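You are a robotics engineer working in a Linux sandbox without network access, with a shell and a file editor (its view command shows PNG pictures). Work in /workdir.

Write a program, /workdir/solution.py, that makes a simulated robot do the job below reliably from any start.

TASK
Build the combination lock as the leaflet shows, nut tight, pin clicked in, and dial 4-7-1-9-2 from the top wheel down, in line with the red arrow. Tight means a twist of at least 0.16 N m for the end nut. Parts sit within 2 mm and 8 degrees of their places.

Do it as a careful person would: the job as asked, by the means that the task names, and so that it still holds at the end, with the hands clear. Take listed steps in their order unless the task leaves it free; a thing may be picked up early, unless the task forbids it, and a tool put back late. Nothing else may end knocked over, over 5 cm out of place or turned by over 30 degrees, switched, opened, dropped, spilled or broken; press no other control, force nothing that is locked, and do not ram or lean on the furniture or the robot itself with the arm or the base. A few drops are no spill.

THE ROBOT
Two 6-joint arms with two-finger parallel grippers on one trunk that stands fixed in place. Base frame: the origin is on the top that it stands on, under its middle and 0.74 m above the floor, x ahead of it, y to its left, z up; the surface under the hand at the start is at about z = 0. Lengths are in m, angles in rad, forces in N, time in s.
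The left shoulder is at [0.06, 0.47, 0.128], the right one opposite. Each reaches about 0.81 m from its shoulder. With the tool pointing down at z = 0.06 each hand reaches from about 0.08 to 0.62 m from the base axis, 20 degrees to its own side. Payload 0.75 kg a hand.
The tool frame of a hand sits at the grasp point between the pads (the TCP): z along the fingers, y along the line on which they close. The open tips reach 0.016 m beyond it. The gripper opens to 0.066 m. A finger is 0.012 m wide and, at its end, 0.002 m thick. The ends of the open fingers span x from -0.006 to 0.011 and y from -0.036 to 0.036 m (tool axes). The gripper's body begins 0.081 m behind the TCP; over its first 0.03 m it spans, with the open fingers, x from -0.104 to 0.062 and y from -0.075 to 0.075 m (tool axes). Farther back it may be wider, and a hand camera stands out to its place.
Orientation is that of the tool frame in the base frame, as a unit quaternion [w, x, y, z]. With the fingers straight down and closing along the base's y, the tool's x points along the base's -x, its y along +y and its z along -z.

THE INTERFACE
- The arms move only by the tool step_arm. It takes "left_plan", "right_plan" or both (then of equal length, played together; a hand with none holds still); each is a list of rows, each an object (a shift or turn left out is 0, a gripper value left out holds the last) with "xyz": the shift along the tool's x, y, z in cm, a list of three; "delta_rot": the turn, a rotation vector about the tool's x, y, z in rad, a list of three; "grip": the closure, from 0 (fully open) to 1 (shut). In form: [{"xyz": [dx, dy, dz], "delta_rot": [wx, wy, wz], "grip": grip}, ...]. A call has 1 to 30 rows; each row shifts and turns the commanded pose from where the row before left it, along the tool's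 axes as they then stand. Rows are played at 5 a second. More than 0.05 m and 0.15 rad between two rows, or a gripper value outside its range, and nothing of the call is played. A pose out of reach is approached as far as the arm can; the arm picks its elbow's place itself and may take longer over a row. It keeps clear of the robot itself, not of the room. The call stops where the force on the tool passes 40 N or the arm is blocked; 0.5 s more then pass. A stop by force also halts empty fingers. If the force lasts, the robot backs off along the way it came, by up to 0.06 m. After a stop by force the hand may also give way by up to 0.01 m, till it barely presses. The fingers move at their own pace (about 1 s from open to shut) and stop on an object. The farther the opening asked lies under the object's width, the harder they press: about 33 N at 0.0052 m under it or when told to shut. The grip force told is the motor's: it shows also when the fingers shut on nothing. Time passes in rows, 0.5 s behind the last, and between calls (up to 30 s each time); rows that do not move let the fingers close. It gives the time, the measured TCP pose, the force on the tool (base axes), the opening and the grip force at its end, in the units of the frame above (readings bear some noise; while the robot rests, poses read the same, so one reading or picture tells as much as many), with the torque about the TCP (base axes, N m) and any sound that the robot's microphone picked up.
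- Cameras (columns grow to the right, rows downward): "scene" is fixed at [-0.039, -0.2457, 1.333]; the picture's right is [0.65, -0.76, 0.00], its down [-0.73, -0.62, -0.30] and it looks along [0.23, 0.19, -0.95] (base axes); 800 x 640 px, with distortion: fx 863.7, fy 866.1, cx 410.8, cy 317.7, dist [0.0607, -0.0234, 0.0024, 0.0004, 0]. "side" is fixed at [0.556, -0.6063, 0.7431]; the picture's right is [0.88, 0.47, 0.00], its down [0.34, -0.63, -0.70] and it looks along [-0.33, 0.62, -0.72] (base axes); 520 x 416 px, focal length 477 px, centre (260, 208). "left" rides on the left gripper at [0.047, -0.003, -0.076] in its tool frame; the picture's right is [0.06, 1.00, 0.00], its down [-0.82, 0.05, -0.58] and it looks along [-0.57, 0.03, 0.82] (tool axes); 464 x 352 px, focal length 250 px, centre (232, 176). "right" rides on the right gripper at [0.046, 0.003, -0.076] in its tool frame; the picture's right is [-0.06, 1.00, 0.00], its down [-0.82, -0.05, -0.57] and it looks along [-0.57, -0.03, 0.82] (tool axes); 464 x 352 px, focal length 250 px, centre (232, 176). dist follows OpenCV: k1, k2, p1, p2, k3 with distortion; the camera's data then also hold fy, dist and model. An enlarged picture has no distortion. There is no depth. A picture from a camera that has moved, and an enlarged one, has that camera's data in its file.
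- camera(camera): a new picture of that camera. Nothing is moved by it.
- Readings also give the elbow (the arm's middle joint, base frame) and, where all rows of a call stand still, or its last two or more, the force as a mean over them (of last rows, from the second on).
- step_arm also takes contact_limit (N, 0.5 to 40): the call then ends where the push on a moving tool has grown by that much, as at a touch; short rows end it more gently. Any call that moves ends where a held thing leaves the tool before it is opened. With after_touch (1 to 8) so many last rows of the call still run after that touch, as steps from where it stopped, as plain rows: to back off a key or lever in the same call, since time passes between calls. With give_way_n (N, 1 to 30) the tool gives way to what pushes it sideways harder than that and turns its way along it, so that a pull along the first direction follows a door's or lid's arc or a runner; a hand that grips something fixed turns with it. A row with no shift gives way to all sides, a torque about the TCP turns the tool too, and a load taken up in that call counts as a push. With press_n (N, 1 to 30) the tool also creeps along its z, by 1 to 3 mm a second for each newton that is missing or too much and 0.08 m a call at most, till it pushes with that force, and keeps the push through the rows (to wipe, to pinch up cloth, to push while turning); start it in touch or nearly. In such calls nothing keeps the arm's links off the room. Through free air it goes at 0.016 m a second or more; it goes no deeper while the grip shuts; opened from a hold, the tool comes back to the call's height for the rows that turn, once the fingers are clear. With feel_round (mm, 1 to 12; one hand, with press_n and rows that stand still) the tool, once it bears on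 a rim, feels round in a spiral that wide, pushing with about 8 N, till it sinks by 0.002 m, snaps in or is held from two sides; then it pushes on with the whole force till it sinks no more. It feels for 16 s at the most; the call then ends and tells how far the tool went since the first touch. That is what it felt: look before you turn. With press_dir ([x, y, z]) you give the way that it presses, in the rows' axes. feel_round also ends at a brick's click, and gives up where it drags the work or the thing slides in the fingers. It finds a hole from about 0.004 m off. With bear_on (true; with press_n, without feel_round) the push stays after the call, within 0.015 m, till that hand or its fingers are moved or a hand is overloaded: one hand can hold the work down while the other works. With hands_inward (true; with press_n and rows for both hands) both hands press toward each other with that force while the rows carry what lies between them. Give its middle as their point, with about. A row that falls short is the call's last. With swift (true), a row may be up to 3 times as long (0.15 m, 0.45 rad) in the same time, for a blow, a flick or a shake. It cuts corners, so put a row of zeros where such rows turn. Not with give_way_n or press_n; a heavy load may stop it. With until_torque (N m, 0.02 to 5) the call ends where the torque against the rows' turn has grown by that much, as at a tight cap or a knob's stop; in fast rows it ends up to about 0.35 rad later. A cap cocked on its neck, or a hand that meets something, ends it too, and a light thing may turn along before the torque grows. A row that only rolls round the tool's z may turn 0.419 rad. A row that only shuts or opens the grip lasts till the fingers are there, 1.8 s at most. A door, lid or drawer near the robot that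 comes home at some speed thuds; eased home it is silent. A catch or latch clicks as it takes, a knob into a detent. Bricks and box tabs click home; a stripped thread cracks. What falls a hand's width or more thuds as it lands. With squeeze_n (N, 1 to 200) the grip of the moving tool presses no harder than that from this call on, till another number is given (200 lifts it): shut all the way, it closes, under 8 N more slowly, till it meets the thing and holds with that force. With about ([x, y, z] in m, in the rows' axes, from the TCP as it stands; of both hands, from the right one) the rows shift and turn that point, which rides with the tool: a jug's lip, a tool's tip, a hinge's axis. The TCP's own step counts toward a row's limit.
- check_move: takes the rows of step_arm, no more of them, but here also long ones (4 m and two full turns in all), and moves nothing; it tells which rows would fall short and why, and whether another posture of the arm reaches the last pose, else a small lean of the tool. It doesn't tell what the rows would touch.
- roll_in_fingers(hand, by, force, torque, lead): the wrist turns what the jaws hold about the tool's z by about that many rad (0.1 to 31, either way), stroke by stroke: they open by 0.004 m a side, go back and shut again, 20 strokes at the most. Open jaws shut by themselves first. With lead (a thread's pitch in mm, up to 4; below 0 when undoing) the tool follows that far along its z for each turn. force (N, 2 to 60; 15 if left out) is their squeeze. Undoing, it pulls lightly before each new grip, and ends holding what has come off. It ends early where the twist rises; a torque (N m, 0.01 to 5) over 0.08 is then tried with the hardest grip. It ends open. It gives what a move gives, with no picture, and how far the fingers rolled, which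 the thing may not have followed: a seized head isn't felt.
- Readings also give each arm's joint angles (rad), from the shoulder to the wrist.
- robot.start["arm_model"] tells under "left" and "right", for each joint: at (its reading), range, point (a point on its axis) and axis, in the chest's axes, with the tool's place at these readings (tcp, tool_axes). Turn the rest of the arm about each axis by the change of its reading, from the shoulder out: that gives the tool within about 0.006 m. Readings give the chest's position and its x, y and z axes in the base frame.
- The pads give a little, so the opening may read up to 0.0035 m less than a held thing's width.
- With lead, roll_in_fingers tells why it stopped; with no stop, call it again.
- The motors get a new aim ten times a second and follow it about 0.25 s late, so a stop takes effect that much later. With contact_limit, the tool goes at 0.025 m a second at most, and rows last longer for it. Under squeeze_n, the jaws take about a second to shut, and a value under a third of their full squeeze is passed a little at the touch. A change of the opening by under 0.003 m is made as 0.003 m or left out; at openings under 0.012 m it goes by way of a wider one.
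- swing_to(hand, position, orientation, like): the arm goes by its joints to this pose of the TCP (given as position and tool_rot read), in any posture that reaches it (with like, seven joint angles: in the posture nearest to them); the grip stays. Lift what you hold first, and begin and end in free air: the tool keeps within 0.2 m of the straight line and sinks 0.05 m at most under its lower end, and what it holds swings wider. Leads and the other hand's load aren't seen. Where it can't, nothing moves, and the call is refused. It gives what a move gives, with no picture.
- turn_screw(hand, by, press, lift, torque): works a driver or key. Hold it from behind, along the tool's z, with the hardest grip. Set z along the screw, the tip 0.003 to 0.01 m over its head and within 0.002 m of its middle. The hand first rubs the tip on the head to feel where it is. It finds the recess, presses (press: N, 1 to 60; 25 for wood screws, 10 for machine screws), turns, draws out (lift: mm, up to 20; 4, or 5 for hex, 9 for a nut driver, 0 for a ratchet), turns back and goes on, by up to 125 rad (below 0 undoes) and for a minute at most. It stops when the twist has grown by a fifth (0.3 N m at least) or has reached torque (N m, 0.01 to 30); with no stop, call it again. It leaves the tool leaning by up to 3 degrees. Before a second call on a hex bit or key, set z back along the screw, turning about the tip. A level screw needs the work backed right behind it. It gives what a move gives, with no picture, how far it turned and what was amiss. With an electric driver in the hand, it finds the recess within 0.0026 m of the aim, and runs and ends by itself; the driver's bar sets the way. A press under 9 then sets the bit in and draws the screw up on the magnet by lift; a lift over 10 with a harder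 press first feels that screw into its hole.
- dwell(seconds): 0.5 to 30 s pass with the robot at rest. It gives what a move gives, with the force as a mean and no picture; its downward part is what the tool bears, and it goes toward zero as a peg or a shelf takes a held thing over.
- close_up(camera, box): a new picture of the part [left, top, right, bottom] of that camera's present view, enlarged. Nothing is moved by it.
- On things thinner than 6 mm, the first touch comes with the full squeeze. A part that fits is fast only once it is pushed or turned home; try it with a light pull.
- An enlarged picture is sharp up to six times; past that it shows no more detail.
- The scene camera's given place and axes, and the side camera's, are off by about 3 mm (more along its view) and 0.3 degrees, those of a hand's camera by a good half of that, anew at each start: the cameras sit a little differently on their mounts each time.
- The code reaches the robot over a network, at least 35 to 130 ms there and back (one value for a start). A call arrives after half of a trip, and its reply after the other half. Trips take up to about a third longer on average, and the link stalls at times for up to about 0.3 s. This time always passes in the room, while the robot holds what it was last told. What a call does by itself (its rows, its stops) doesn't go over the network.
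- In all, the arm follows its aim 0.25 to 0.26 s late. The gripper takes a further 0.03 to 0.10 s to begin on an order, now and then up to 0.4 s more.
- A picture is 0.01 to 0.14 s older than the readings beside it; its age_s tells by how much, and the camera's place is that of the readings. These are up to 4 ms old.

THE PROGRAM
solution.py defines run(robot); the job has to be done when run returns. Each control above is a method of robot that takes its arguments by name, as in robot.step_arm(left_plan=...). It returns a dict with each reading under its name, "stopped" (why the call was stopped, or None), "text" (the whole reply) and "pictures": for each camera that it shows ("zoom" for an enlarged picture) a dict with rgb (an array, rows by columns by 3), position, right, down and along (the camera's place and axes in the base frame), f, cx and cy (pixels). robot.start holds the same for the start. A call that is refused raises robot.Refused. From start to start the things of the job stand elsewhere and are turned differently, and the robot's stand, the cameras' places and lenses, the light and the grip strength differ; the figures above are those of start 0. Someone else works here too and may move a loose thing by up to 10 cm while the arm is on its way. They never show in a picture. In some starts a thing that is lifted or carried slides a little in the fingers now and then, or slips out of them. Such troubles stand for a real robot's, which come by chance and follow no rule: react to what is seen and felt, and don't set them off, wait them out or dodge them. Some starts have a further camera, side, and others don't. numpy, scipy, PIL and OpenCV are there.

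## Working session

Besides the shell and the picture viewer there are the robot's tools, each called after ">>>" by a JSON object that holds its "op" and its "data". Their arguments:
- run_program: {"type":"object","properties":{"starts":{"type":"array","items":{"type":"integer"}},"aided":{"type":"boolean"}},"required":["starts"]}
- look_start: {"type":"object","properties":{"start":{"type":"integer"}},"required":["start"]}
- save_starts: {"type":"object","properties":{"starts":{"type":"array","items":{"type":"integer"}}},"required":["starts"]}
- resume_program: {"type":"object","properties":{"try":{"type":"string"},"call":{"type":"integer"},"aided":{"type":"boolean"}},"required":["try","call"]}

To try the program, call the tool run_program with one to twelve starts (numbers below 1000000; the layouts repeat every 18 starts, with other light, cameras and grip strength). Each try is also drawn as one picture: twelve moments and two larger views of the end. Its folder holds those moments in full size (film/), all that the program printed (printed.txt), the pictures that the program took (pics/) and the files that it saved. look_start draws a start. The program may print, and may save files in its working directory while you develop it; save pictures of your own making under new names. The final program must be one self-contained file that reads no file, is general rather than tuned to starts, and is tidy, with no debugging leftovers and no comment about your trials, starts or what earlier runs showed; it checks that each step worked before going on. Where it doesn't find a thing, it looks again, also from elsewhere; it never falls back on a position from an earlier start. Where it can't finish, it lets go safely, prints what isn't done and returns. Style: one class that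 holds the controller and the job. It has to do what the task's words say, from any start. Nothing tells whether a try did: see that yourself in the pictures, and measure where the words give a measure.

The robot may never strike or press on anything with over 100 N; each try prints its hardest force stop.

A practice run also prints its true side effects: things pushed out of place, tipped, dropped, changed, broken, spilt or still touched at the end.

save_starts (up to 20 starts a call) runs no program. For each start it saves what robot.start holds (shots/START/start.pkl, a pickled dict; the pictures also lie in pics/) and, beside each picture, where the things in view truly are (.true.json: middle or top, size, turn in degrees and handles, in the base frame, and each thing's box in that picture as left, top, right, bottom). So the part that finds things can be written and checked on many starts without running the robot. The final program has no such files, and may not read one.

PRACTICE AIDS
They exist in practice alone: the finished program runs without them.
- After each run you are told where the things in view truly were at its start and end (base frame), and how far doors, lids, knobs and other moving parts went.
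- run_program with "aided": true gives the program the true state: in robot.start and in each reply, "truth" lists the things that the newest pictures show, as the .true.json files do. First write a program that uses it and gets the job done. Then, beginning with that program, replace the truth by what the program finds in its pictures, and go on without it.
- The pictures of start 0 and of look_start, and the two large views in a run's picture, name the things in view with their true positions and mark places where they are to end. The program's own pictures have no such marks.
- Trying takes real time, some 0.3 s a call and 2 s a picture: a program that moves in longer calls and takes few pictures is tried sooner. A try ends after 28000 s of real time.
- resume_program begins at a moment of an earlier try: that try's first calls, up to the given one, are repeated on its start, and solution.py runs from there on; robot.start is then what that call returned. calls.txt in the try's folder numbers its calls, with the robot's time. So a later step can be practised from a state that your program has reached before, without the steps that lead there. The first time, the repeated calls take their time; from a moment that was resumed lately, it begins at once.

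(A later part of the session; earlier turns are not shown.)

```bash
cd /workdir && awk '/DONE 8/{n=1} /DONE 9/{n=0} n>=1' runs/021_start10/log.txt | grep -v "settle\|sight_lock\|steer\|tiles\|park\|sight_held\|lower" | cut -c1-190 | sed 's/-> True//; s/  */ /g; s/survey -> None.*/survey/' | head -48;  awk '/DONE 10/{n=1} /DONE 11/{n=0} n>=1' runs/021_start5/log.txt | grep "best_grasp\|pick\|check_move" | cut -c1-150 | sed 's/  */ /g'| head -24
```

```text
 460.6 c435 add_part -> None DONE 8 hub real 1165
 460.6 c435 add_part
 460.6 c435 fetch wheel
 460.6 c435 best_grasp -> cost 0.41 right [83.6 -321.7 0.0] lean 0.17
 466.6 c437 travel z 243.6 miss [9.4 1.9 1.9 0.8 0.8 0.1] sag [ 29 7 -24 -17 9 21] F [4.6 0.9 2.9] gap 27.9
 466.6 c437 pick right wheel True
 471.1 c439 travel z 54.8 miss [-5.3 -3.3 -2.2 -0.8 1.6 -0.1] sag [ 6 6 -7 14 10 -10] F [2. 4. 2.6] gap 53.7
 471.1 c440 sight_part sup 0.95/126 0.95/126 d092 res [-1.2 0.14 0.13 -0.13 -0.05 0.11] [84.7 -321.8 0.0] yaw -0.4
 472.1 c441 !! step_arm {'right hand out of reach, approached as far as the arm can': "row 1 (row 1: the arm would meet the robot's body; short by 0.01 m and 0.017 rad)"}
 473.7 c443 !! step_arm {'right hand out of reach, approached as far as the arm can': "row 1 (row 1: the arm would meet the robot's body; short by 0.009 m and 0.017 rad)"}
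 474.9 c444 pick -> False 
 474.9 c444 empty_hands
 474.9 c444 survey
 479.4 c446 travel z 241.2 miss [ 2.9 0.3 4.3 -0.8 -1.6 0.4] sag [ 6 -7 -8 -3 -9 5] F [-3.7 3.3 -5.4] gap 45.8
 [ 59, 59, scene
 479.4 c463 survey
 479.4 c463 fetch wheel
 479.4 c463 best_grasp -> cost 0.44 right [83.6 -321.7 0.0] lean 0.17
 479.4 c463 pick right wheel True
 490.8 c466 travel z 58.0 miss [ 0.6 -5. -5.4 -1.5 0.3 0.1] sag [-6 9 -1 -4 -8 -6] F [3.4 4.1 2. ] gap 53.7
 490.8 c467 sight_part sup 0.90/126 0.90/127 d093 res [-1.18 0.13 0.34 -0.35 0.08 0.06] [84.8 -321.9 0.0] yaw -0.2
 492.3 c468 !! step_arm {'right hand out of reach, approached as far as the arm can': "row 1 (row 1: the arm would meet the robot's body; short by 0.009 m and 0.017 rad)"}
 493.9 c470 !! step_arm {'right hand out of reach, approached as far as the arm can': "row 1 (row 1: the arm would meet the robot's body; short by 0.005 m and 0.017 rad)"}
 495.1 c471 pick -> False 
 495.1 c471 empty_hands
 495.1 c471 survey
 502.8 c474 travel z 238.4 miss [ 2.1 2.6 7.1 -0.5 -1.5 0.3] sag [ 8 -6 -20 1 7 4] F [-4.1 3.4 -4.7] gap 45.8
 [ 58, 59, scene
 502.8 c491 survey
 502.8 c491 fetch wheel
 502.8 c491 best_grasp -> cost 0.47 right [83.6 -321.6 0.0] lean 0.17
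 502.8 c491 pick right wheel True
 502.8 c492 check_move: right hand would fall short: row 16 (row 16: the arm would meet the robot's body; short by 0.006 m and 0.017 rad; no clear posture reaches the last pose from 
 502.8 c493 check_move: right hand would fall short: row 20 (row 20: the arm would meet the robot's body; short by 0.009 m and 0.0 rad; no clear posture reaches the last pose from he
 502.8 c494 check_move: right hand would fall short: row 25 (row 25: the arm would meet the robot's body; short by 0.008 m and 0.0 rad; no clear posture reaches the last pose from he
 502.8 c495 check_move: right hand would fall short: row 25 (row 25: the arm would meet the robot's body; short by 0.008 m and 0.0 rad; no clear posture reaches the last pose from he
 502.8 c496 check_move: right hand would fall short: row 25 (row 25: the arm would meet the robot's body; short by 0.008 m and 0.0 rad; no clear posture reaches the last pose from he
 502.8 c496 travel -> False z 238.4 miss [-154.2 239. -185.5 -1.5 -11.4 36. ] sag [ 8 -6 -20 1 7 4] F [-4.1 3.4 -4.7] gap 45.8
 502.8 c496 pick -> False 
 502.8 c496 empty_hands
 502.8 c496 survey
 [ 59, 59, scene
 502.8 c513 survey
 502.8 c513 fetch wheel
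 502.8 c513 best_grasp -> cost 0.50 right [83.6 -321.6 0.0] lean 0.17
 502.8 c513 pick right wheel True
 519.6 c516 travel z 59.5 miss [-0.2 -7. -6.8 -1.4 0.6 -0.2] sag [-4 6 -5 0 3 -7] F [1.5 0. 4.4] gap 53.7
 519.6 c517 sight_part sup 0.90/125 0.90/125 d094 res [-0.74 -0.04 0.4 -0.07 -0.09 0.03] [84.4 -321.6 0.0] yaw -0.1
 518.7 c454 best_grasp -> cost 0.02 left [-83.0 77.3 0.0] lean 0.00
 518.7 c454 pick left nut True
 518.7 c455 check_move: left hand would fall short: row 23, 24 (row 23: the arm would meet the robot's body; short by 0.008 m and 0.0 rad; no 
 518.7 c455 pick -> False 
 524.9 c474 best_grasp -> cost 0.04 left [-83.0 77.3 0.0] lean 0.00
 524.9 c474 pick left nut True
 524.9 c475 check_move: left hand would fall short: row 20, 21 (row 20: the arm would meet the robot's body; short by 0.038 m and 0.0 rad; ano
 524.9 c475 pick -> False 
 524.9 c492 best_grasp -> cost 0.04 left [-83.0 77.3 0.0] lean 0.00
 524.9 c492 pick left nut True
 524.9 c493 check_move: left hand would fall short: row 14, 15, 16 (row 14: the arm would meet the robot's body; short by 0.034 m and 0.0 rad;
 524.9 c493 pick -> False 
 524.9 c510 best_grasp -> cost 0.13 left [-83.0 77.3 0.0] lean 0.00
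 524.9 c510 pick left nut True
 552.8 c520 pick -> True 
```

```bash
cd /workdir && ls && wc -l src/*.py && cat build.sh && cat src/20_things.py
```

```text
R.pkl
an1.py
an2.py
base.py
build.sh
cal1.py
cal2.py
cal3.py
cal4.py
cal5.py
cal6.py
dbg.py
dev_common.py
e10.py
e11.py
e12.py
e13.py
e14.py
e15.py
e2.py
e3.py
e4.py
e5.py
e6.py
e7.py
e8.py
e9.py
mont.py
pics
plot.py
pnp0.py
runs
shots
solution.py
src
src_backup1
start0
sv.py
t1.py
t2.py
t3.py
t4.py
t5.py
t6.py
t7.py
t8.py
v
vis.py
  259 src/10_vis.py
  226 src/20_things.py
  176 src/30_survey.py
   58 src/35_digits.py
  975 src/40_class.py
 1694 total
#!/bin/bash
# build.sh [test.py]: joins the sources; with an argument, the development tail is added
cd /workdir
if [ -n "$1" ]; then cat src/*.py dev_common.py "$@" > solution.py; else cat src/*.py > solution.py; fi
python3 -c "import ast;ast.parse(open('solution.py').read())"


# ---------------------------------------------------------------- the things (sizes in mm)

FIRST_SEAT, STACK_PITCH, PIN_REST = 42.0, 11.0, 6.0
FLATS_TOP, THREAD_TOP, SPINDLE_TOP = 100.0, 111.0, 115.0
STACK = ["hub", "wheel"] * 5 + ["collar", "nut", "pin"]
SEATS = [FIRST_SEAT + STACK_PITCH * (k // 2) + 2 * (k % 2) for k in range(11)] + [105.0, 67.5]
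ARROW = [(-20.4, -5.2, 26.1), (-20.4, 0, 40.6), (-20.4, 5.2, 26.1)]


def ring_shape(outer, top, foot, bore, bore_top):
    curves = np.vstack([circle(outer, top), circle(foot, 0.4),
                        circle(bore, bore_top, 36), circle(bore, 0.4, 36)])
    return lambda eye: (curves, [tube(bore + 0.2, outer - 0.2, 0.3, top - 0.3)])


def hub_shape(eye):
    def body(x, y, z):
        solid = tube(0, 10.6, 0.6, 10.6)(x, y, z) | tube(0, 14.6, 0.6, 1.3)(x, y, z)
        return solid & ((abs(x) > 6.6) | (x * x + y * y > 8.6 ** 2))
    return np.vstack([circle(15, 1.4), circle(10.8, 3.0, 20), circle(10.8, 10.8, 40),
                      double_d(8.28, 6.29, 10.9, 12), double_d(8.28, 6.29, 0.55, 12)]), [body]


def pin_shape(eye):
    curves = [circle(6, 75, 24), circle(9, 69.5, 32), circle(9, 48.3, 32),
              flanks(eye, 9, 49, 69, 10), flanks(eye, 3.3, 4, 46, 14)]
    return np.vstack(curves), [tube(0, 8.7, 48.3, 69.5), tube(0, 6, 69, 74.8)]


def threaded(shape, height):
    """A ring's shape where the spindle, with the ring at height on it, hides some of it."""
    spindle = [tube(0, 5.9, -height, SPINDLE_TOP - height), tube(0, 8, -height, 98 - height)]
    return lambda eye: (shape(eye)[0], shape(eye)[1] + spindle)


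def plate_outline(eye, half_x=34, half_y=52, top=10.6, rounding=3.2):
    """The outline of a plate with rounded edges."""
    edges = []
    for normal, half, along, length in ((X_AXIS, half_x, Y_AXIS, half_y), (Y_AXIS, half_y, X_AXIS, half_x)):
        for out in (normal, -normal):
            near = eye @ out / MM > half
            core = out * (half - rounding) + Z_AXIS * (rounding - 1.2 if near else top - rounding)
            ray = eye / MM - core
            rim = core + rounding * unit(out * ray[2] - Z_AXIS * (ray @ out))
            edges.append(line(rim - along * (length - 4), rim + along * (length - 4), 16))
    return np.vstack(edges)


def lock_shape(count):
    """The lock on its plate with the first count parts on it; the arrow faces -x."""
    wheels_top = FIRST_SEAT + STACK_PITCH * min(count // 2, 5) + 8 * (count > 10)
    stack_top = max(wheels_top, FIRST_SEAT + STACK_PITCH * min((count + 1) // 2, 5))

    def shape(eye):
        curves = [plate_outline(eye), rectangle(22.4, 22.4, 22.6), flanks(eye, 17, 26, wheels_top, 8)]
        curves += [line(ARROW[k - 1], ARROW[k], 6) for k in range(3)]
        solids = [block(22.1, 22.1, 0, 22.5), tube(0, 16.5, 0, wheels_top - 0.5), tube(0, 10.5, 0, stack_top),
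                  lambda x, y, z: tube(0, 7.7, 0, 97.6)(x, y, z) & (abs(x) < 5.8), tube(0, 5.5, 0, 112.6)]
        if count == 0:
            curves += [circle(16.75, 42, 32), double_d(8, 6.08, 42, 6)]
        if count < 9:
            curves += [flanks(eye, 8, stack_top + 4, 95, 12), double_d(8, 6.08, 97.75, 6)]
        if count < 12:
            curves += [flanks(eye, 5.82, 106, 112, 4), circle(5.83, 112.8, 24), circle(3.6, 113.8, 24)]
        else:
            solids += [tube(0, 14.5, 0, 114.5), tube(0, 8.7, 0, 142 if count > 12 else 0)]
        return np.vstack(curves), solids
    return shape


# width: where the fingers take it; tips: height of the fingertips over its underside;
# opening: for the grasp; leans: of the hand that mounts it
RING_LEANS = (0.0, -0.17, -0.35)
PARTS = {
    "hub": Record(shape=hub_shape, radius=15, height=11, width=21.6, tips=2.6, opening=28, leans=RING_LEANS),
    "wheel": Record(shape=ring_shape(17, 7.7, 17.08, 11.25, 7.35), radius=17, height=8.5, width=34, tips=1.2,
                    opening=46, leans=RING_LEANS),
    "collar": Record(shape=ring_shape(17, 7.65, 17, 8.26, 7.33), radius=17, height=8, width=34, tips=1.2,
                     opening=46, leans=RING_LEANS),
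    "nut": Record(shape=ring_shape(14.5, 10, 14.8, 5.97, 10), radius=15, height=10, width=30, tips=2.0,
                  opening=42, leans=(0.0,)),
    "pin": Record(shape=pin_shape, radius=9, height=75, width=18, tips=53, opening=34,
                  leans=RING_LEANS + (-0.55, -0.75))}


# ---------------------------------------------------------------- the hand (tool axes, mm)

FULL_OPENING, TIP, PAD_X = 66.0, 15.5, 2.0
FINGERTIPS = pose([0, 0, TIP * MM])
DOWN = np.diag([-1.0, 1.0, -1.0])
FINGER_SECTIONS = [(-5, 9, 2, 16), (-8, 12, 6, 6), (-14, 15, 12, -14), (-22, 21, 20, -41), (-31, 31, 28, -60)]
HAND_BOXES = [(-35, 32, -76, 76, -102, -78), (32, 63, -12, 12, -102, -74), (-113, -35, -26, 26, -141, -100),
              (-35, 35, -35, 35, -230, -102)]


def fingers_shape(gap):
    curves = []
    for side in (1, -1):
        def at(x, out, z):
            return x, side * (gap / 2 + out), z
        curves += [line(at(7.2, 0, 15.4), at(-2.8, 0, 15.4), 8), line(at(-3.8, 0, 15.4), at(-14.7, 3.4, -25.6), 16),
                   line(at(8.2, 0.5, 15.4), at(15.4, 11.9, -15.6), 16)]
    return lambda eye: (np.vstack(curves), [])


def finger_corners(gap, side):
    return MM * np.array([(x, side * (gap / 2 + y), z) for x0, x1, thickness, z in FINGER_SECTIONS
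                          for x in (x0, x1) for y in (0, thickness)])


def hand_boxes(gap):
    """The hand as boxes: rows of middle and half size (m)."""
    boxes, ends = list(HAND_BOXES), [section[3] for section in FINGER_SECTIONS[:-1]] + [-78]
    for (x0, x1, thickness, _), near, far in zip(FINGER_SECTIONS[1:], ends, ends[1:]):
        boxes += [(x0, x1, gap / 2, gap / 2 + thickness, far, near),
                  (x0, x1, -gap / 2 - thickness, -gap / 2, far, near)]
    bounds = MM * np.array(boxes, float).reshape(-1, 3, 2)
    return bounds.mean(2), (bounds[..., 1] - bounds[..., 0]) / 2


def clearance(tool, boxes, balls):
    """Least distance between the hand's boxes and balls (rows of middle and radius)."""
    local = carry(invert(tool), balls[:, :3])
    beyond = np.maximum(abs(local[:, None] - boxes[0]) - boxes[1], 0)
    return np.min(np.linalg.norm(beyond, axis=2) - balls[:, 3:])


def hide(view, points, margin=4):
    """Marks the picture within the hull of points as not to be used."""
    hull = cv2.convexHull(np.clip(project(view, points), -2e4, 2e4).astype(np.int32))
    cv2.fillConvexPoly(view.free, hull, 0)
    cv2.polylines(view.free, [hull], True, 0, 2 * margin)


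def tool_pose(point, yaw, lean, pad_x=PAD_X):
    """The tool with the middle between its fingertips at point; it leans about its y axis."""
    axes = turn([0, 0, yaw]) @ DOWN @ turn([0, lean, 0])
    return pose(point - axes @ np.array([pad_x, 0, TIP]) * MM, axes)


# ---------------------------------------------------------------- the arm
# Its errors: six joint offsets, three sags, a shift of its base, and a nudge of its camera.

ERROR_SPREAD = np.array([0.04] * 6 + [0.02] * 3 + [0.009, 0.009, 0.004] + [0.002] * 3 + [0.004] * 3)


def make_chain(model, chest):
    used = [k for k, (low, high) in enumerate(model["range"]) if high > low]
    points = np.array(model["point"])[used] + chest
    tool = pose(np.array(model["tcp"]) + chest, Rotation.from_matrix(np.array(model["tool_axes"]).T).as_matrix())
    return Record(used=used, home=np.array(model["at"])[used], limits=np.array(model["range"])[used],
                  points=points, axes=unit(np.array(model["axis"])[used]), tool=tool, shoulder=points[1],
                  wrist=carry(invert(tool), points[4]),
                  reach=np.linalg.norm(points[2] - points[1]) + np.linalg.norm(points[4] - points[2]))


def forward(chain, joints, errors=None):
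    """The tool's pose and its Jacobian; with errors, where the tool truly is at these readings."""
    axes, shift = np.eye(3), np.zeros(3)
    if errors is not None:
        levers = forward(chain, joints)[1][2] * [0, 1, 1, 0, 1, 0]
        joints = joints + errors[:6] + levers * np.r_[0, errors[6:8], 0, errors[8], 0]
        shift = errors[9:12]
    points, directions = np.zeros((6, 3)), np.zeros((6, 3))
    for k in range(6):
        points[k], directions[k] = axes @ chain.points[k] + shift, axes @ chain.axes[k]
        axes = axes @ turn(chain.axes[k] * (joints[k] - chain.home[k]))
        shift = points[k] - axes @ chain.points[k]
    frame = pose(shift, axes) @ chain.tool
    return frame, np.vstack([np.cross(directions, frame[:3, 3] - points).T, directions.T])


def inverse(chain, goal, joints, errors=None):
    """Joint readings near the given ones that put the tool at goal, or None."""
    joints = np.array(joints, float)
    for _ in range(40):
        frame, jacobian = forward(chain, joints, errors)
        miss = offset(goal, frame)
        if abs(miss).max() < 1e-5:
            return joints
        step = np.linalg.solve(jacobian.T @ jacobian + 1e-6 * np.eye(6), jacobian.T @ miss)
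        joints += step * min(1, 0.4 / abs(step).max())
    return None


def bearing(chain, point):
    return np.arctan2(point[1] - chain.shoulder[1], point[0] - chain.shoulder[0])


def stretch(chain, tool):
    """How much of its full length the arm needs for this pose."""
    return np.linalg.norm(carry(tool, chain.wrist) - chain.shoulder) / chain.reach


def posture(chain, goal, errors=None):
    """The joints for goal with the elbow up and the wrist unflipped, or None."""
    swing = wrap(bearing(chain, carry(goal, chain.wrist)) - bearing(chain, chain.points[4]))
    seed = chain.home + np.r_[swing * chain.axes[0, 2], np.zeros(5)]
    local = invert(forward(chain, seed)[0]) @ goal
    seed[5] += yaw_of(local) * np.sign(chain.axes[5] @ chain.tool[:3, 2])
    joints = inverse(chain, goal, seed, errors)
    if joints is None:
        return None
    joints[5] = wrap(joints[5])
    inside = np.all(joints > chain.limits[:, 0] + 0.12) and np.all(joints < chain.limits[:, 1] - 0.12)
    return joints if inside and abs(joints[3]) < 1.3 else None


def plan_rows(start, frames):
    rows = []
    for before, frame in zip([start] + frames, frames):
        local = invert(before) @ frame
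        rows.append({"xyz": (100 * local[:3, 3]).tolist(), "delta_rot": turn_vector(local[:3, :3]).tolist()})
    return rows


def straight(start, step, pace):
    """Poses from start along a nudge, at most pace (m) apart."""
    count = int(max(1, np.ceil(np.linalg.norm(step[:3]) / pace), np.ceil(np.linalg.norm(step[3:]) / 0.12)))
    return [nudge(start, step * (k + 1) / count) for k in range(count)]


def lift(frame, height):
    return nudge(frame, np.r_[0, 0, height, 0, 0, 0])
```

```bash
cd /workdir && sed -n 1,420p src/40_class.py
```

```text
# ---------------------------------------------------------------- the controller and the job

TRAVEL_HEIGHT = 0.19
DEAD_BAND = np.array([5, 12, 5, 2.5, 1.3, 7]) * 1e-3
LEAST_STEP = np.array([5, 12, 5, 0, 0, 8]) * 1e-3
AWKWARD = 1.6
PECKS = [(0, 0, 0), (0, 0, 0), (0.9, 0, 0.03), (-0.9, 0, -0.03), (0, 1.2, 0.05), (0, -1.2, -0.05), (0, 0, 0),
         (1.6, 0.8, -0.02), (-1.6, -0.8, 0.02), (0, 0, 0.08), (0, 0, -0.08)]
LOOSE_FIT = np.array([0.01, 0.01, 0.01, 0.08, 0.08, 0.2])
VIEW_NOISE = np.array([0.2 * MM] * 3 + [0.003] * 3)
WIDE, ENTRY_TIPS, NUT_TIPS = 50.0, 128.0, 108.0
TIGHT, SLACK_TURN, ROLL_LAG = 0.25, 0.15, 0.012
DIAL_AIM, DIAL_LIMIT = np.radians(2.5), np.radians(4.5)


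class LockBuilder:
    def __init__(self, robot):
        self.robot = robot
        self.arms = [self.make_arm(name) for name in ("left", "right")]
        self.lock = self.leaflet = self.stand = None
        self.loose, self.tried = [], []
        self.count = 0

    def make_arm(self, name):
        start = self.robot.start
        arm = Record(name=name, chain=make_chain(start["arm_model"][name], start["chest position"]),
                     errors=np.zeros(len(ERROR_SPREAD)), sag=np.zeros(6), sightings=[], held=None,
                     lock=None, knows_lock=False, parked=None, heard="", lens=make_view(start["pictures"][name]))
        self.note(arm, start)
        arm.aim, arm.mount = arm.read, invert(arm.read) @ arm.lens.frame
        return arm

    # ------------------------------------------------------------ moving an arm

    def note(self, arm, reply):
        w, x, y, z = reply[arm.name + "_tool_rot"]
        arm.read = pose(reply[arm.name + "_position"], Rotation.from_quat([x, y, z, w]).as_matrix())
        arm.joints = np.array(reply[arm.name + "_joint angles"])[arm.chain.used]
        arm.gap = reply[arm.name + "_finger_gap"] / MM
        arm.force = np.array(reply[arm.name + "_contact_force"])
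        arm.torque = -np.dot(reply[arm.name + "_wrist_torque"], arm.read[:3, 2])
        arm.heard += str(reply.get("heard") or "")

    def tool(self, arm, read=None):
        """Where the tool, or a frame that rides with it, truly is."""
        correction = forward(arm.chain, arm.joints, arm.errors)[0] @ invert(forward(arm.chain, arm.joints)[0])
        return correction @ (arm.read if read is None else read)

    def play(self, arm, frames, opening=None, **options):
        """Commands the tool through frames; tells whether it went without a stop."""
        arm.parked = None
        for first in range(0, len(frames), 30):
            rows = plan_rows(arm.aim, frames[first:first + 30])
            if opening is not None:
                rows[0]["grip"] = float(np.clip(1 - opening / FULL_OPENING, 0, 1))
            reply = self.robot.step_arm(**{arm.name + "_plan": rows}, **options)
            self.note(arm, reply)
            arm.aim = frames[first + len(rows) - 1]
            if reply["stopped"] or any("out of reach" in key for key in reply):
                arm.aim, arm.sag = arm.read, np.zeros(6)
                return False
        return True

    def grip(self, arm, opening):
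        self.play(arm, [arm.aim], opening)

    def holds(self, arm):
        return arm.held is not None and abs(arm.gap - PARTS[arm.held.kind].width) < 4.5

    def roll(self, arm, angle, step=0.4, **options):
        """Rolls the tool about its own axis, clockwise as seen from behind; tells whether it went without a stop."""
        count, sag = int(abs(angle) / step) + 1, arm.sag
        free = self.play(arm, [arm.aim @ upright([0, 0, 0], angle * (k + 1) / count) for k in range(count)], **options)
        arm.sag = sag
        return free

    def drive(self, arm, path, opening=None, **options):
        """Leads the joints along path; their aims run ahead by what weight and friction take."""
        start, way, aims = arm.joints, np.zeros(6), []
        for before, joints in zip([start] + path, path):
            way = np.where(abs(joints - before) > 2e-4, np.sign(joints - before), way)
            aims.append(joints + arm.sag + way * DEAD_BAND)
        if not self.play(arm, [forward(arm.chain, aim)[0] for aim in aims], opening, **options):
            return False
        lead = aims[-1] - arm.joints
        moved = (abs(arm.joints - start) > 0.0015) & (way != 0)
        sag = np.where(moved, lead - way * DEAD_BAND, np.clip(arm.sag, lead - DEAD_BAND, lead + DEAD_BAND))
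        arm.sag = np.clip(arm.sag + (0.5 if len(path) < 6 else 0.8) * (sag - arm.sag), -0.06, 0.06)
        return True

    def steer(self, arm, goal, pace=0.015, **options):
        """One straight move to goal; stiff joints that would barely move rest, and the wrist makes up for them."""
        here, residue = self.tool(arm), invert(forward(arm.chain, arm.joints)[0]) @ arm.read
        path = [arm.joints]
        for frame in straight(here, offset(goal, here), pace):
            path.append(inverse(arm.chain, frame @ invert(residue), path[-1], arm.errors))
            if path[-1] is None:
                return False
        change = path[-1] - arm.joints
        tool, jacobian = forward(arm.chain, path[-1], arm.errors)
        climbing = abs(goal[2, 3] - here[2, 3]) > 1.5 * MM
        resting = (abs(change) < LEAST_STEP) & ~(climbing & (abs(jacobian[2] * change) > 0.9 * MM))
        point = (FINGERTIPS if arm.held is None else arm.held.frame)[:3, 3]
        jacobian[:3] += np.cross(jacobian[3:].T, tool[:3, :3] @ point).T
        jacobian *= np.array([1, 1, 0.3, 0.02, 0.02, 0.05])[:, None]
        instead = -change * resting
        instead[~resting] = np.linalg.lstsq(jacobian[:, ~resting], -jacobian @ instead, rcond=None)[0]
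        return self.drive(arm, [joints + instead * k / (len(path) - 1) for k, joints in enumerate(path)][1:], **options)

    def settle(self, arm, goal, within=0.6 * MM, tries=6):
        """Brings the tool sideways onto goal, at the height that it has."""
        for _ in range(tries):
            miss = self.miss(arm, goal)
            if np.linalg.norm(miss[:2]) < within and abs(miss[3:]).max() < 0.025:
                return True
            self.steer(arm, lift(goal, -miss[2]))
        return False

    def miss(self, arm, goal):
        """What lies between the tool and goal, at the held part or else at the fingertips."""
        point = pose((FINGERTIPS if arm.held is None else arm.held.frame)[:3, 3])
        return offset(goal @ point, self.tool(arm) @ point)

    def lower(self, arm, goal, stride=0.012):
        """Goes down to goal until it is there or is held up; gives the height left."""
        height, lag, sag = -self.miss(arm, goal)[2], 0.0, arm.sag
        while height > 1.6 * MM and lag < 4.5 * MM and (arm.held is None or self.holds(arm)):
            step = min(stride, height)
            if not self.steer(arm, lift(goal, height - step), pace=stride / 2):
                break
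            before, height = height, -self.miss(arm, goal)[2]
            if before - height > 0.5 * step:
                lag, sag = 0.0, arm.sag
            else:
                lag += step - (before - height)
        arm.sag = sag
        return -self.miss(arm, goal)[2]

    def rise(self, arm, height):
        """Goes straight up by at least height, as far as the arm reaches."""
        start = self.tool(arm)
        for _ in range(3 if height else 0):
            extra = height + 3 * MM
            while extra > 4 * MM and stretch(arm.chain, lift(start, extra)) > 0.985:
                extra -= 3 * MM
            self.steer(arm, lift(start, extra), pace=0.012)
            if self.tool(arm)[2, 3] > start[2, 3] + min(height, extra - 3 * MM) - 2 * MM:
                break

    # ------------------------------------------------------------ keeping clear

    def lock_top(self):
        """How high (mm) the lock stands, or may stand while the pin is not known to be elsewhere."""
        about = self.loose + [arm.held for arm in self.arms if arm.held is not None]
        if self.count == len(STACK):
            return SEATS[-1] + PARTS["pin"].height
        return SPINDLE_TOP + 50 * (STACK[self.count] == "pin" and all(part.kind != "pin" for part in about))

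    def obstacles(self, arm, but=None):
        """What a hand must keep clear of, as balls; whatever is behind the leaflet is a huge one."""
        top, wide = self.lock_top(), SEATS[min(self.count, 11)] + (8 if self.count > 11 else 0)
        groups = [(np.eye(4), [(x, y, z, 25) for x in (-20, 20) for y in (-20, 20) for z in (10, 40)]
                   + [(0, 0, z, 20) for z in range(60, 420, 20)])]
        if arm.lock is not None:
            groups.append((arm.lock, [(0, 0, z, 18 if z < wide else 9) for z in np.arange(top - 7, 20, -6)]
                           + [(x, y, 10, 13) for x in (-12, 12) for y in (-12, 12)]
                           + [(x, y, 4, 9) for x in (-27, -9, 9, 27) for y in (-45, -27, -9, 9, 27, 45)]))
        if self.leaflet is not None:
            groups.append((self.leaflet, [(193 * s, y, 265 * s, 8) for s in np.linspace(0, 1, 17)
                                          for y in np.linspace(-210, 210, 22)]))
            groups.append((upright(carry(self.leaflet, [0.185, 0, 0]), yaw_of(self.lock)), [(5e4, 0, 0, 5e4)]))
        if self.stand is not None:
            groups.append((self.stand, [(x, y, 18, 17) for x in (-17, 0, 17) for y in (-17, 0, 17)]))
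        for part in self.loose:
            if part is not but:
                ring = [(12 * np.cos(a), 12 * np.sin(a), 4, 6) for a in np.arange(8) * np.pi / 4]
                groups.append((part.frame, [(0, 0, z, 10) for z in (45, 55, 67)] if part.kind == "pin" else ring))
        return np.vstack([np.c_[carry(frame, MM * np.array(balls)[:, :3]), MM * np.array(balls)[:, 3]]
                          for frame, balls in groups])

    def outline_boxes(self, arm):
        middles, halves = hand_boxes(arm.gap)
        if arm.held is None:
            return middles, halves
        part = PARTS[arm.held.kind]
        return (np.vstack([middles, carry(arm.held.frame, [0, 0, part.height / 2 * MM])]),
                np.vstack([halves, MM * np.array([part.radius, part.radius, part.height / 2])]))

    def raised(self, arm, tool, radius):
        """The joints for a high, upright pose in the direction of tool, no farther out than radius."""
        out = tool[:2, 3] - arm.chain.shoulder[:2]
        spot = np.r_[arm.chain.shoulder[:2] + unit(out) * min(np.linalg.norm(out), radius), TRAVEL_HEIGHT]
        heading = np.arctan2(-tool[0, 1], tool[1, 1])
        for share in (1.0, 0.8):
            yaw = bearing(arm.chain, spot) + share * wrap(heading - bearing(arm.chain, spot))
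            joints = posture(arm.chain, tool_pose(spot, yaw, 0), arm.errors)
            if joints is not None:
                return joints
        return None

    def route(self, arm, stations):
        """Joint readings, one for each row, through stations."""
        path = [arm.joints]
        for station in stations:
            start = path[-1]
            sweep = np.linalg.norm(forward(arm.chain, (start + station) / 2)[1][:3] @ (station - start))
            turning = np.linalg.norm(forward(arm.chain, (start + station) / 2)[1][3:] @ (station - start))
            count = int(np.ceil(max(sweep / 0.03, turning / 0.1, abs(station - start).max() / 0.13, 1)))
            path += [start + (station - start) * (k + 1) / count for k in range(count)]
        return path[1:]

    def allowed(self, arm, frames):
        every = -(-len(frames) // 29)
        rows = plan_rows(arm.aim, frames[::-every][::-1])
        return "every row is in reach" in self.robot.check_move(**{arm.name + "_plan": rows})["text"]

    def travel(self, arm, goal, opening=None):
        """Goes through free air to goal, by the shortest of a few ways that keeps clear; tells whether it did."""
        end, here = posture(arm.chain, goal, arm.errors), self.tool(arm)
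        if end is None:
            return False
        boxes, balls = self.outline_boxes(arm), self.obstacles(arm)
        wanted = min(0.02, clearance(here, boxes, balls) - 2 * MM, clearance(goal, boxes, balls) - 2 * MM)
        floor = min(here[2, 3], goal[2, 3]) - 5 * MM
        over = [posture(arm.chain, lift(frame, 0.04), arm.errors) if stretch(arm.chain, lift(frame, 0.04)) < 0.975
                else None for frame in (here, goal)]
        ways = [[], over] + [[over[0], self.raised(arm, here, radius), self.raised(arm, goal, radius), over[1]]
                             for radius in (0.48, 0.38, 0.28)]
        options = []
        for rank, way in enumerate(ways):
            path = self.route(arm, [station for station in way if station is not None] + [end])
            tools = [forward(arm.chain, joints, arm.errors)[0] for joints in path]
            room = min(clearance(tool, boxes, balls) for tool in tools)
            lack = max(wanted - room, floor - min(tool[2, 3] for tool in tools), 0)
            options.append((lack, rank, room, path))
        for _, _, room, path in sorted(options, key=lambda option: option[:2]):
            frames = [forward(arm.chain, joints)[0] for joints in path]
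            if room > min(wanted, 0) and self.allowed(arm, frames):
                return self.drive(arm, [(arm.joints + path[0]) / 2] + path + path[-1:], opening)
        return False

    def park(self, arm, swing=0.45):
        """Folds the arm back beside its shoulder, turned outward by swing."""
        if arm.parked == swing:
            return
        self.back_out(arm)
        directions = [swing * np.sign(arm.chain.shoulder[1])]
        if self.leaflet is None:
            directions.insert(0, bearing(arm.chain, arm.read[:3, 3]))
        for direction in directions:
            spot = arm.chain.shoulder[:2] + 0.2 * np.array([np.cos(direction), np.sin(direction)])
            if not self.travel(arm, tool_pose(np.r_[spot, 0.23], direction, 0)):
                raise RuntimeError("the %s arm finds no free way back" % arm.name)
        arm.parked = swing

    def make_room(self, arm):
        for other in self.arms:
            if other is not arm and other.parked is None:
                self.park(other)

    # ------------------------------------------------------------ hand cameras and what they teach about the arm

    def look(self, arm, target, extent):
        """A hand's picture of what lies within extent of target; the fingers are masked."""
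        arm.lens.frame = self.tool(arm, arm.read @ arm.mount) @ nudge(np.eye(4), arm.errors[12:])
        depth = carry(invert(arm.lens.frame), target)[2]
        half = arm.lens.size / 2 * np.clip(extent / depth * arm.lens.focal[1] / (arm.lens.size[1] / 2), 0.25, 1)
        middle = np.clip(project(arm.lens, target), half, arm.lens.size - half)
        box = np.r_[middle - half, middle + half].round().tolist()
        view = make_view(self.robot.close_up(camera=arm.name, box=box)["pictures"]["zoom"])
        arm.read = view.frame @ invert(arm.mount)
        view.joints, view.mount = arm.joints, invert(forward(arm.chain, arm.joints)[0]) @ view.frame
        self.place_view(arm, view)
        for side in (1, -1):
            hide(view, carry(view.tool, finger_corners(arm.gap, side)))
        return view

    def place_view(self, arm, view):
        camera = forward(arm.chain, view.joints, arm.errors)[0] @ view.mount
        view.frame, view.tool = camera @ nudge(np.eye(4), arm.errors[12:]), camera @ invert(arm.mount)

    def learn(self, arm, view, fit, truth, spread):
        """Takes in that the thing of fit is at truth ("lock", "tool" or a pose) and refits the arm's errors."""
        local = invert(view.frame) @ fit.frame
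        noise = fit.covariance + np.diag(VIEW_NOISE ** 2 + np.square(spread))
        arm.sightings.append(Record(joints=view.joints, mount=view.mount, local=local, truth=truth,
                                    weight=np.linalg.inv(noise)))
        prior = np.r_[ERROR_SPREAD, 0.002, 0.002, 0.03] ** -2
        for sweep in range(3):
            drift = np.zeros(3) if arm.lock is None else offset(arm.lock, self.lock)[[0, 1, 5]]
            information, pull = np.diag(prior), -prior * np.r_[arm.errors, drift]
            for sighting in arm.sightings:
                miss, rows = self.explain(arm, sighting)
                fresh = sweep == 0 and sighting is arm.sightings[-1] and len(arm.sightings) < 8
                trust = 1 if fresh else 1 / (1 + miss @ sighting.weight @ miss / 30)
                information += trust * rows.T @ sighting.weight @ rows
                pull += trust * rows.T @ sighting.weight @ miss
            step = np.linalg.solve(information, pull)
            arm.errors = arm.errors + step[:-3]
            if arm.lock is not None:
                arm.lock = nudge(arm.lock, np.r_[step[-3:-1], 0, 0, 0, step[-1]])
        self.place_view(arm, view)
        return view.frame @ local

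    def explain(self, arm, sighting):
        """How far a sighting is from the truth, and how that changes with the errors and the lock's place."""
        tool, jacobian = forward(arm.chain, sighting.joints, arm.errors)
        camera = tool @ sighting.mount @ nudge(np.eye(4), arm.errors[12:])
        seen, axes = camera @ sighting.local, camera[:3, :3]
        rows = np.zeros((6, len(arm.errors) + 3))
        rows[:3, 12:15], rows[3:, 15:18] = axes, axes
        rows[:3, 15:18] = np.cross(axes.T, seen[:3, 3] - camera[:3, 3]).T
        if isinstance(sighting.truth, str) and sighting.truth == "tool":
            return offset(tool @ sighting.mount @ invert(arm.mount), seen), rows
        rows[:, :6] = jacobian
        rows[:3, :6] += np.cross(jacobian[3:].T, seen[:3, 3] - tool[:3, 3]).T
        rows[:, 6:9] = rows[:, [1, 2, 4]] * jacobian[2, [1, 2, 4]]
        rows[:3, 9:12] = np.eye(3)
        if isinstance(sighting.truth, str):
            rows[[0, 1, 5], [18, 19, 20]] = -1
            return offset(arm.lock, seen), rows
        return offset(sighting.truth, seen), rows

    def sight_fingers(self, arm):
        view = self.look(arm, carry(self.tool(arm), [0, 0, 0]), 0.06)
        view.free[:] = 1
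        shape = fingers_shape(arm.gap)
        start, _ = search_shape(view, shape, [view.tool], 0.005, 1)
        fit = fit_shape([view], shape, start, [0.003] * 3 + [0.004] * 3, view.tool)
        if fit.support > 0.5:
            self.learn(arm, view, fit, "tool", [0.3 * MM] * 3 + [0.01] * 3)

    def hide_held(self, arm, view):
        if arm.held is not None:
            part = PARTS[arm.held.kind]
            for radius, z0, z1 in ((9, 48, 75), (3.5, 0, 48)) if arm.held.kind == "pin" else ((part.radius, 0, part.height),):
                rims = np.vstack([circle(radius, z0, 16), circle(radius, z1, 16)])
                hide(view, carry(view.tool @ arm.held.frame, rims[:, :3]))

    def sight_lock(self, arm, view, reach=0.0, more=0):
        """Finds the lock in a hand's view; gives its pose as that view shows it, or None."""
        shape, start = lock_shape(self.count + more), arm.lock
        if reach:
            guesses = [nudge(start, np.r_[0, 0, z, 0, 0, yaw]) for z in np.linspace(-reach, reach, 7) / 2
                       for yaw in np.linspace(-3 * reach, 3 * reach, 7)]
            start, _ = search_shape(view, shape, guesses, reach, 3)
        fit = fit_shape([view], shape, start, LOOSE_FIT, widths=(10, 8, 6, 5, 4, 3, 2, 2) if reach else (6, 4, 3, 2, 2))
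        if fit.support < 0.55 or fit.count < 30:
            return None
        seen = self.learn(arm, view, fit, "lock", np.zeros(6))
        return fit_shape([view], shape, seen, [0.6 * MM] * 3 + [0.004] * 3, arm.lock, (3, 2, 2)).frame

    def visit_lock(self, arm, yaw, lean, back, height):
        """Brings the hand over the lock, leaning it farther where the arm is too short."""
        self.back_out(arm)
        facing = bearing(arm.chain, arm.lock[:3, 3])
        for more in (0, 0.15, 0.3, 0.45, 0.6):
            heading = facing + yaw * np.sign(facing) * (1 - more)
            spot = arm.lock[:3, 3] + [-back * np.cos(heading), -back * np.sin(heading), height]
            goal = tool_pose(spot, heading, lean - more)
            if stretch(arm.chain, goal) < 0.97:
                return self.travel(arm, goal)
        return False

    def learn_lock(self, arm):
        """Looks at the lock from several sides, which tells the arm's errors."""
        seen, extra = 0, (self.lock_top() - SPINDLE_TOP) * MM
        for yaw, lean, back, height in ((0, -0.25, 0.03, 0.17), (-0.9, -0.1, 0.015, 0.145), (0.6, -0.2, 0.015, 0.145),
                                        (0, -0.7, 0.04, 0.13), (-0.4, 0, 0.0, 0.135), (0.3, -0.4, 0.05, 0.15)):
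            if seen < 5 and self.visit_lock(arm, yaw, lean, back, height + extra):
                view = self.look(arm, carry(arm.lock, [0, 0, 0.05]), 0.09 if seen else 0.13)
                seen += self.sight_lock(arm, view, 0.012 if seen else 0.04) is not None
        arm.knows_lock = seen > 1

    def take_over(self, arm):
        """Clears the way for arm to work at the lock; tells whether it knows its way there."""
        self.make_room(arm)
        if not arm.knows_lock:
            self.learn_lock(arm)
        return arm.knows_lock

    def arm_for_lock(self):
        arm = min(self.arms, key=lambda arm: stretch(arm.chain, self.straddle_pose(arm, ENTRY_TIPS)))
        if not (self.take_over(arm) or self.take_over(arm)):
            raise RuntimeError("the %s hand's camera does not find the lock" % arm.name)
        return arm

    def sight_mounted(self, arm):
        """The height (mm) of the next part on the spindle, or None; unless it is at its seat, seen from three sides."""
        height = None
        for stance in (None, (-0.4, -0.3, 0.03), (0.4, -0.45, 0.04)):
            if self.visit_lock(arm, *stance, (self.lock_top() + 25) * MM) if stance else self.on_axis(arm, FINGERTIPS, 200):
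                view = self.look(arm, carry(arm.lock, [0, 0, 0.09 if self.count > 10 else 0.06]), 0.065)
                lock = self.sight_lock(arm, view, more=1)
                height = find_mounted(view, arm.lock if lock is None else lock, self.count) or height
            if self.seated(height):
                break
        return height

    def seated(self, height):
        return height is not None and abs(height - SEATS[self.count]) < SEATED

    def sight_part(self, arm, part):
        """Finds a loose part from above it and notes its pose; tells whether it was there."""
        kind, reach = PARTS[part.kind], 0.035 if len(arm.sightings) < 3 else 0.02
        view = self.look(arm, carry(part.frame, [0, 0, 0.8 * kind.height * MM]), reach + 0.025)
        yaws = np.arange(12) * np.pi / 12 if part.kind == "hub" else [0]
        guesses = [nudge(part.frame, np.r_[0, 0, z, 0, 0, yaw]) for yaw in yaws for z in np.linspace(-reach, reach, 5) / 2.5]
        start, _ = search_shape(view, kind.shape, guesses, reach)
        fit = fit_shape([view], kind.shape, start, LOOSE_FIT)
        if fit.support < 0.6:
            return False
        level = part.frame[2, 3]
        truth = upright(np.r_[part.frame[:2, 3], level], yaw_of(fit.frame))
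        place = 0.003 if part.surveyed else 0.1
        seen = self.learn(arm, view, fit, truth, [place, place, 0.2 * MM, 0.004, 0.004, 1])
        flat = upright(np.r_[seen[:2, 3], level], yaw_of(seen))
        part.frame = fit_shape([view], kind.shape, seen, [0.01, 0.01, 0.5 * MM, 0.005, 0.005, 0.2], flat, (3, 2, 2)).frame
```

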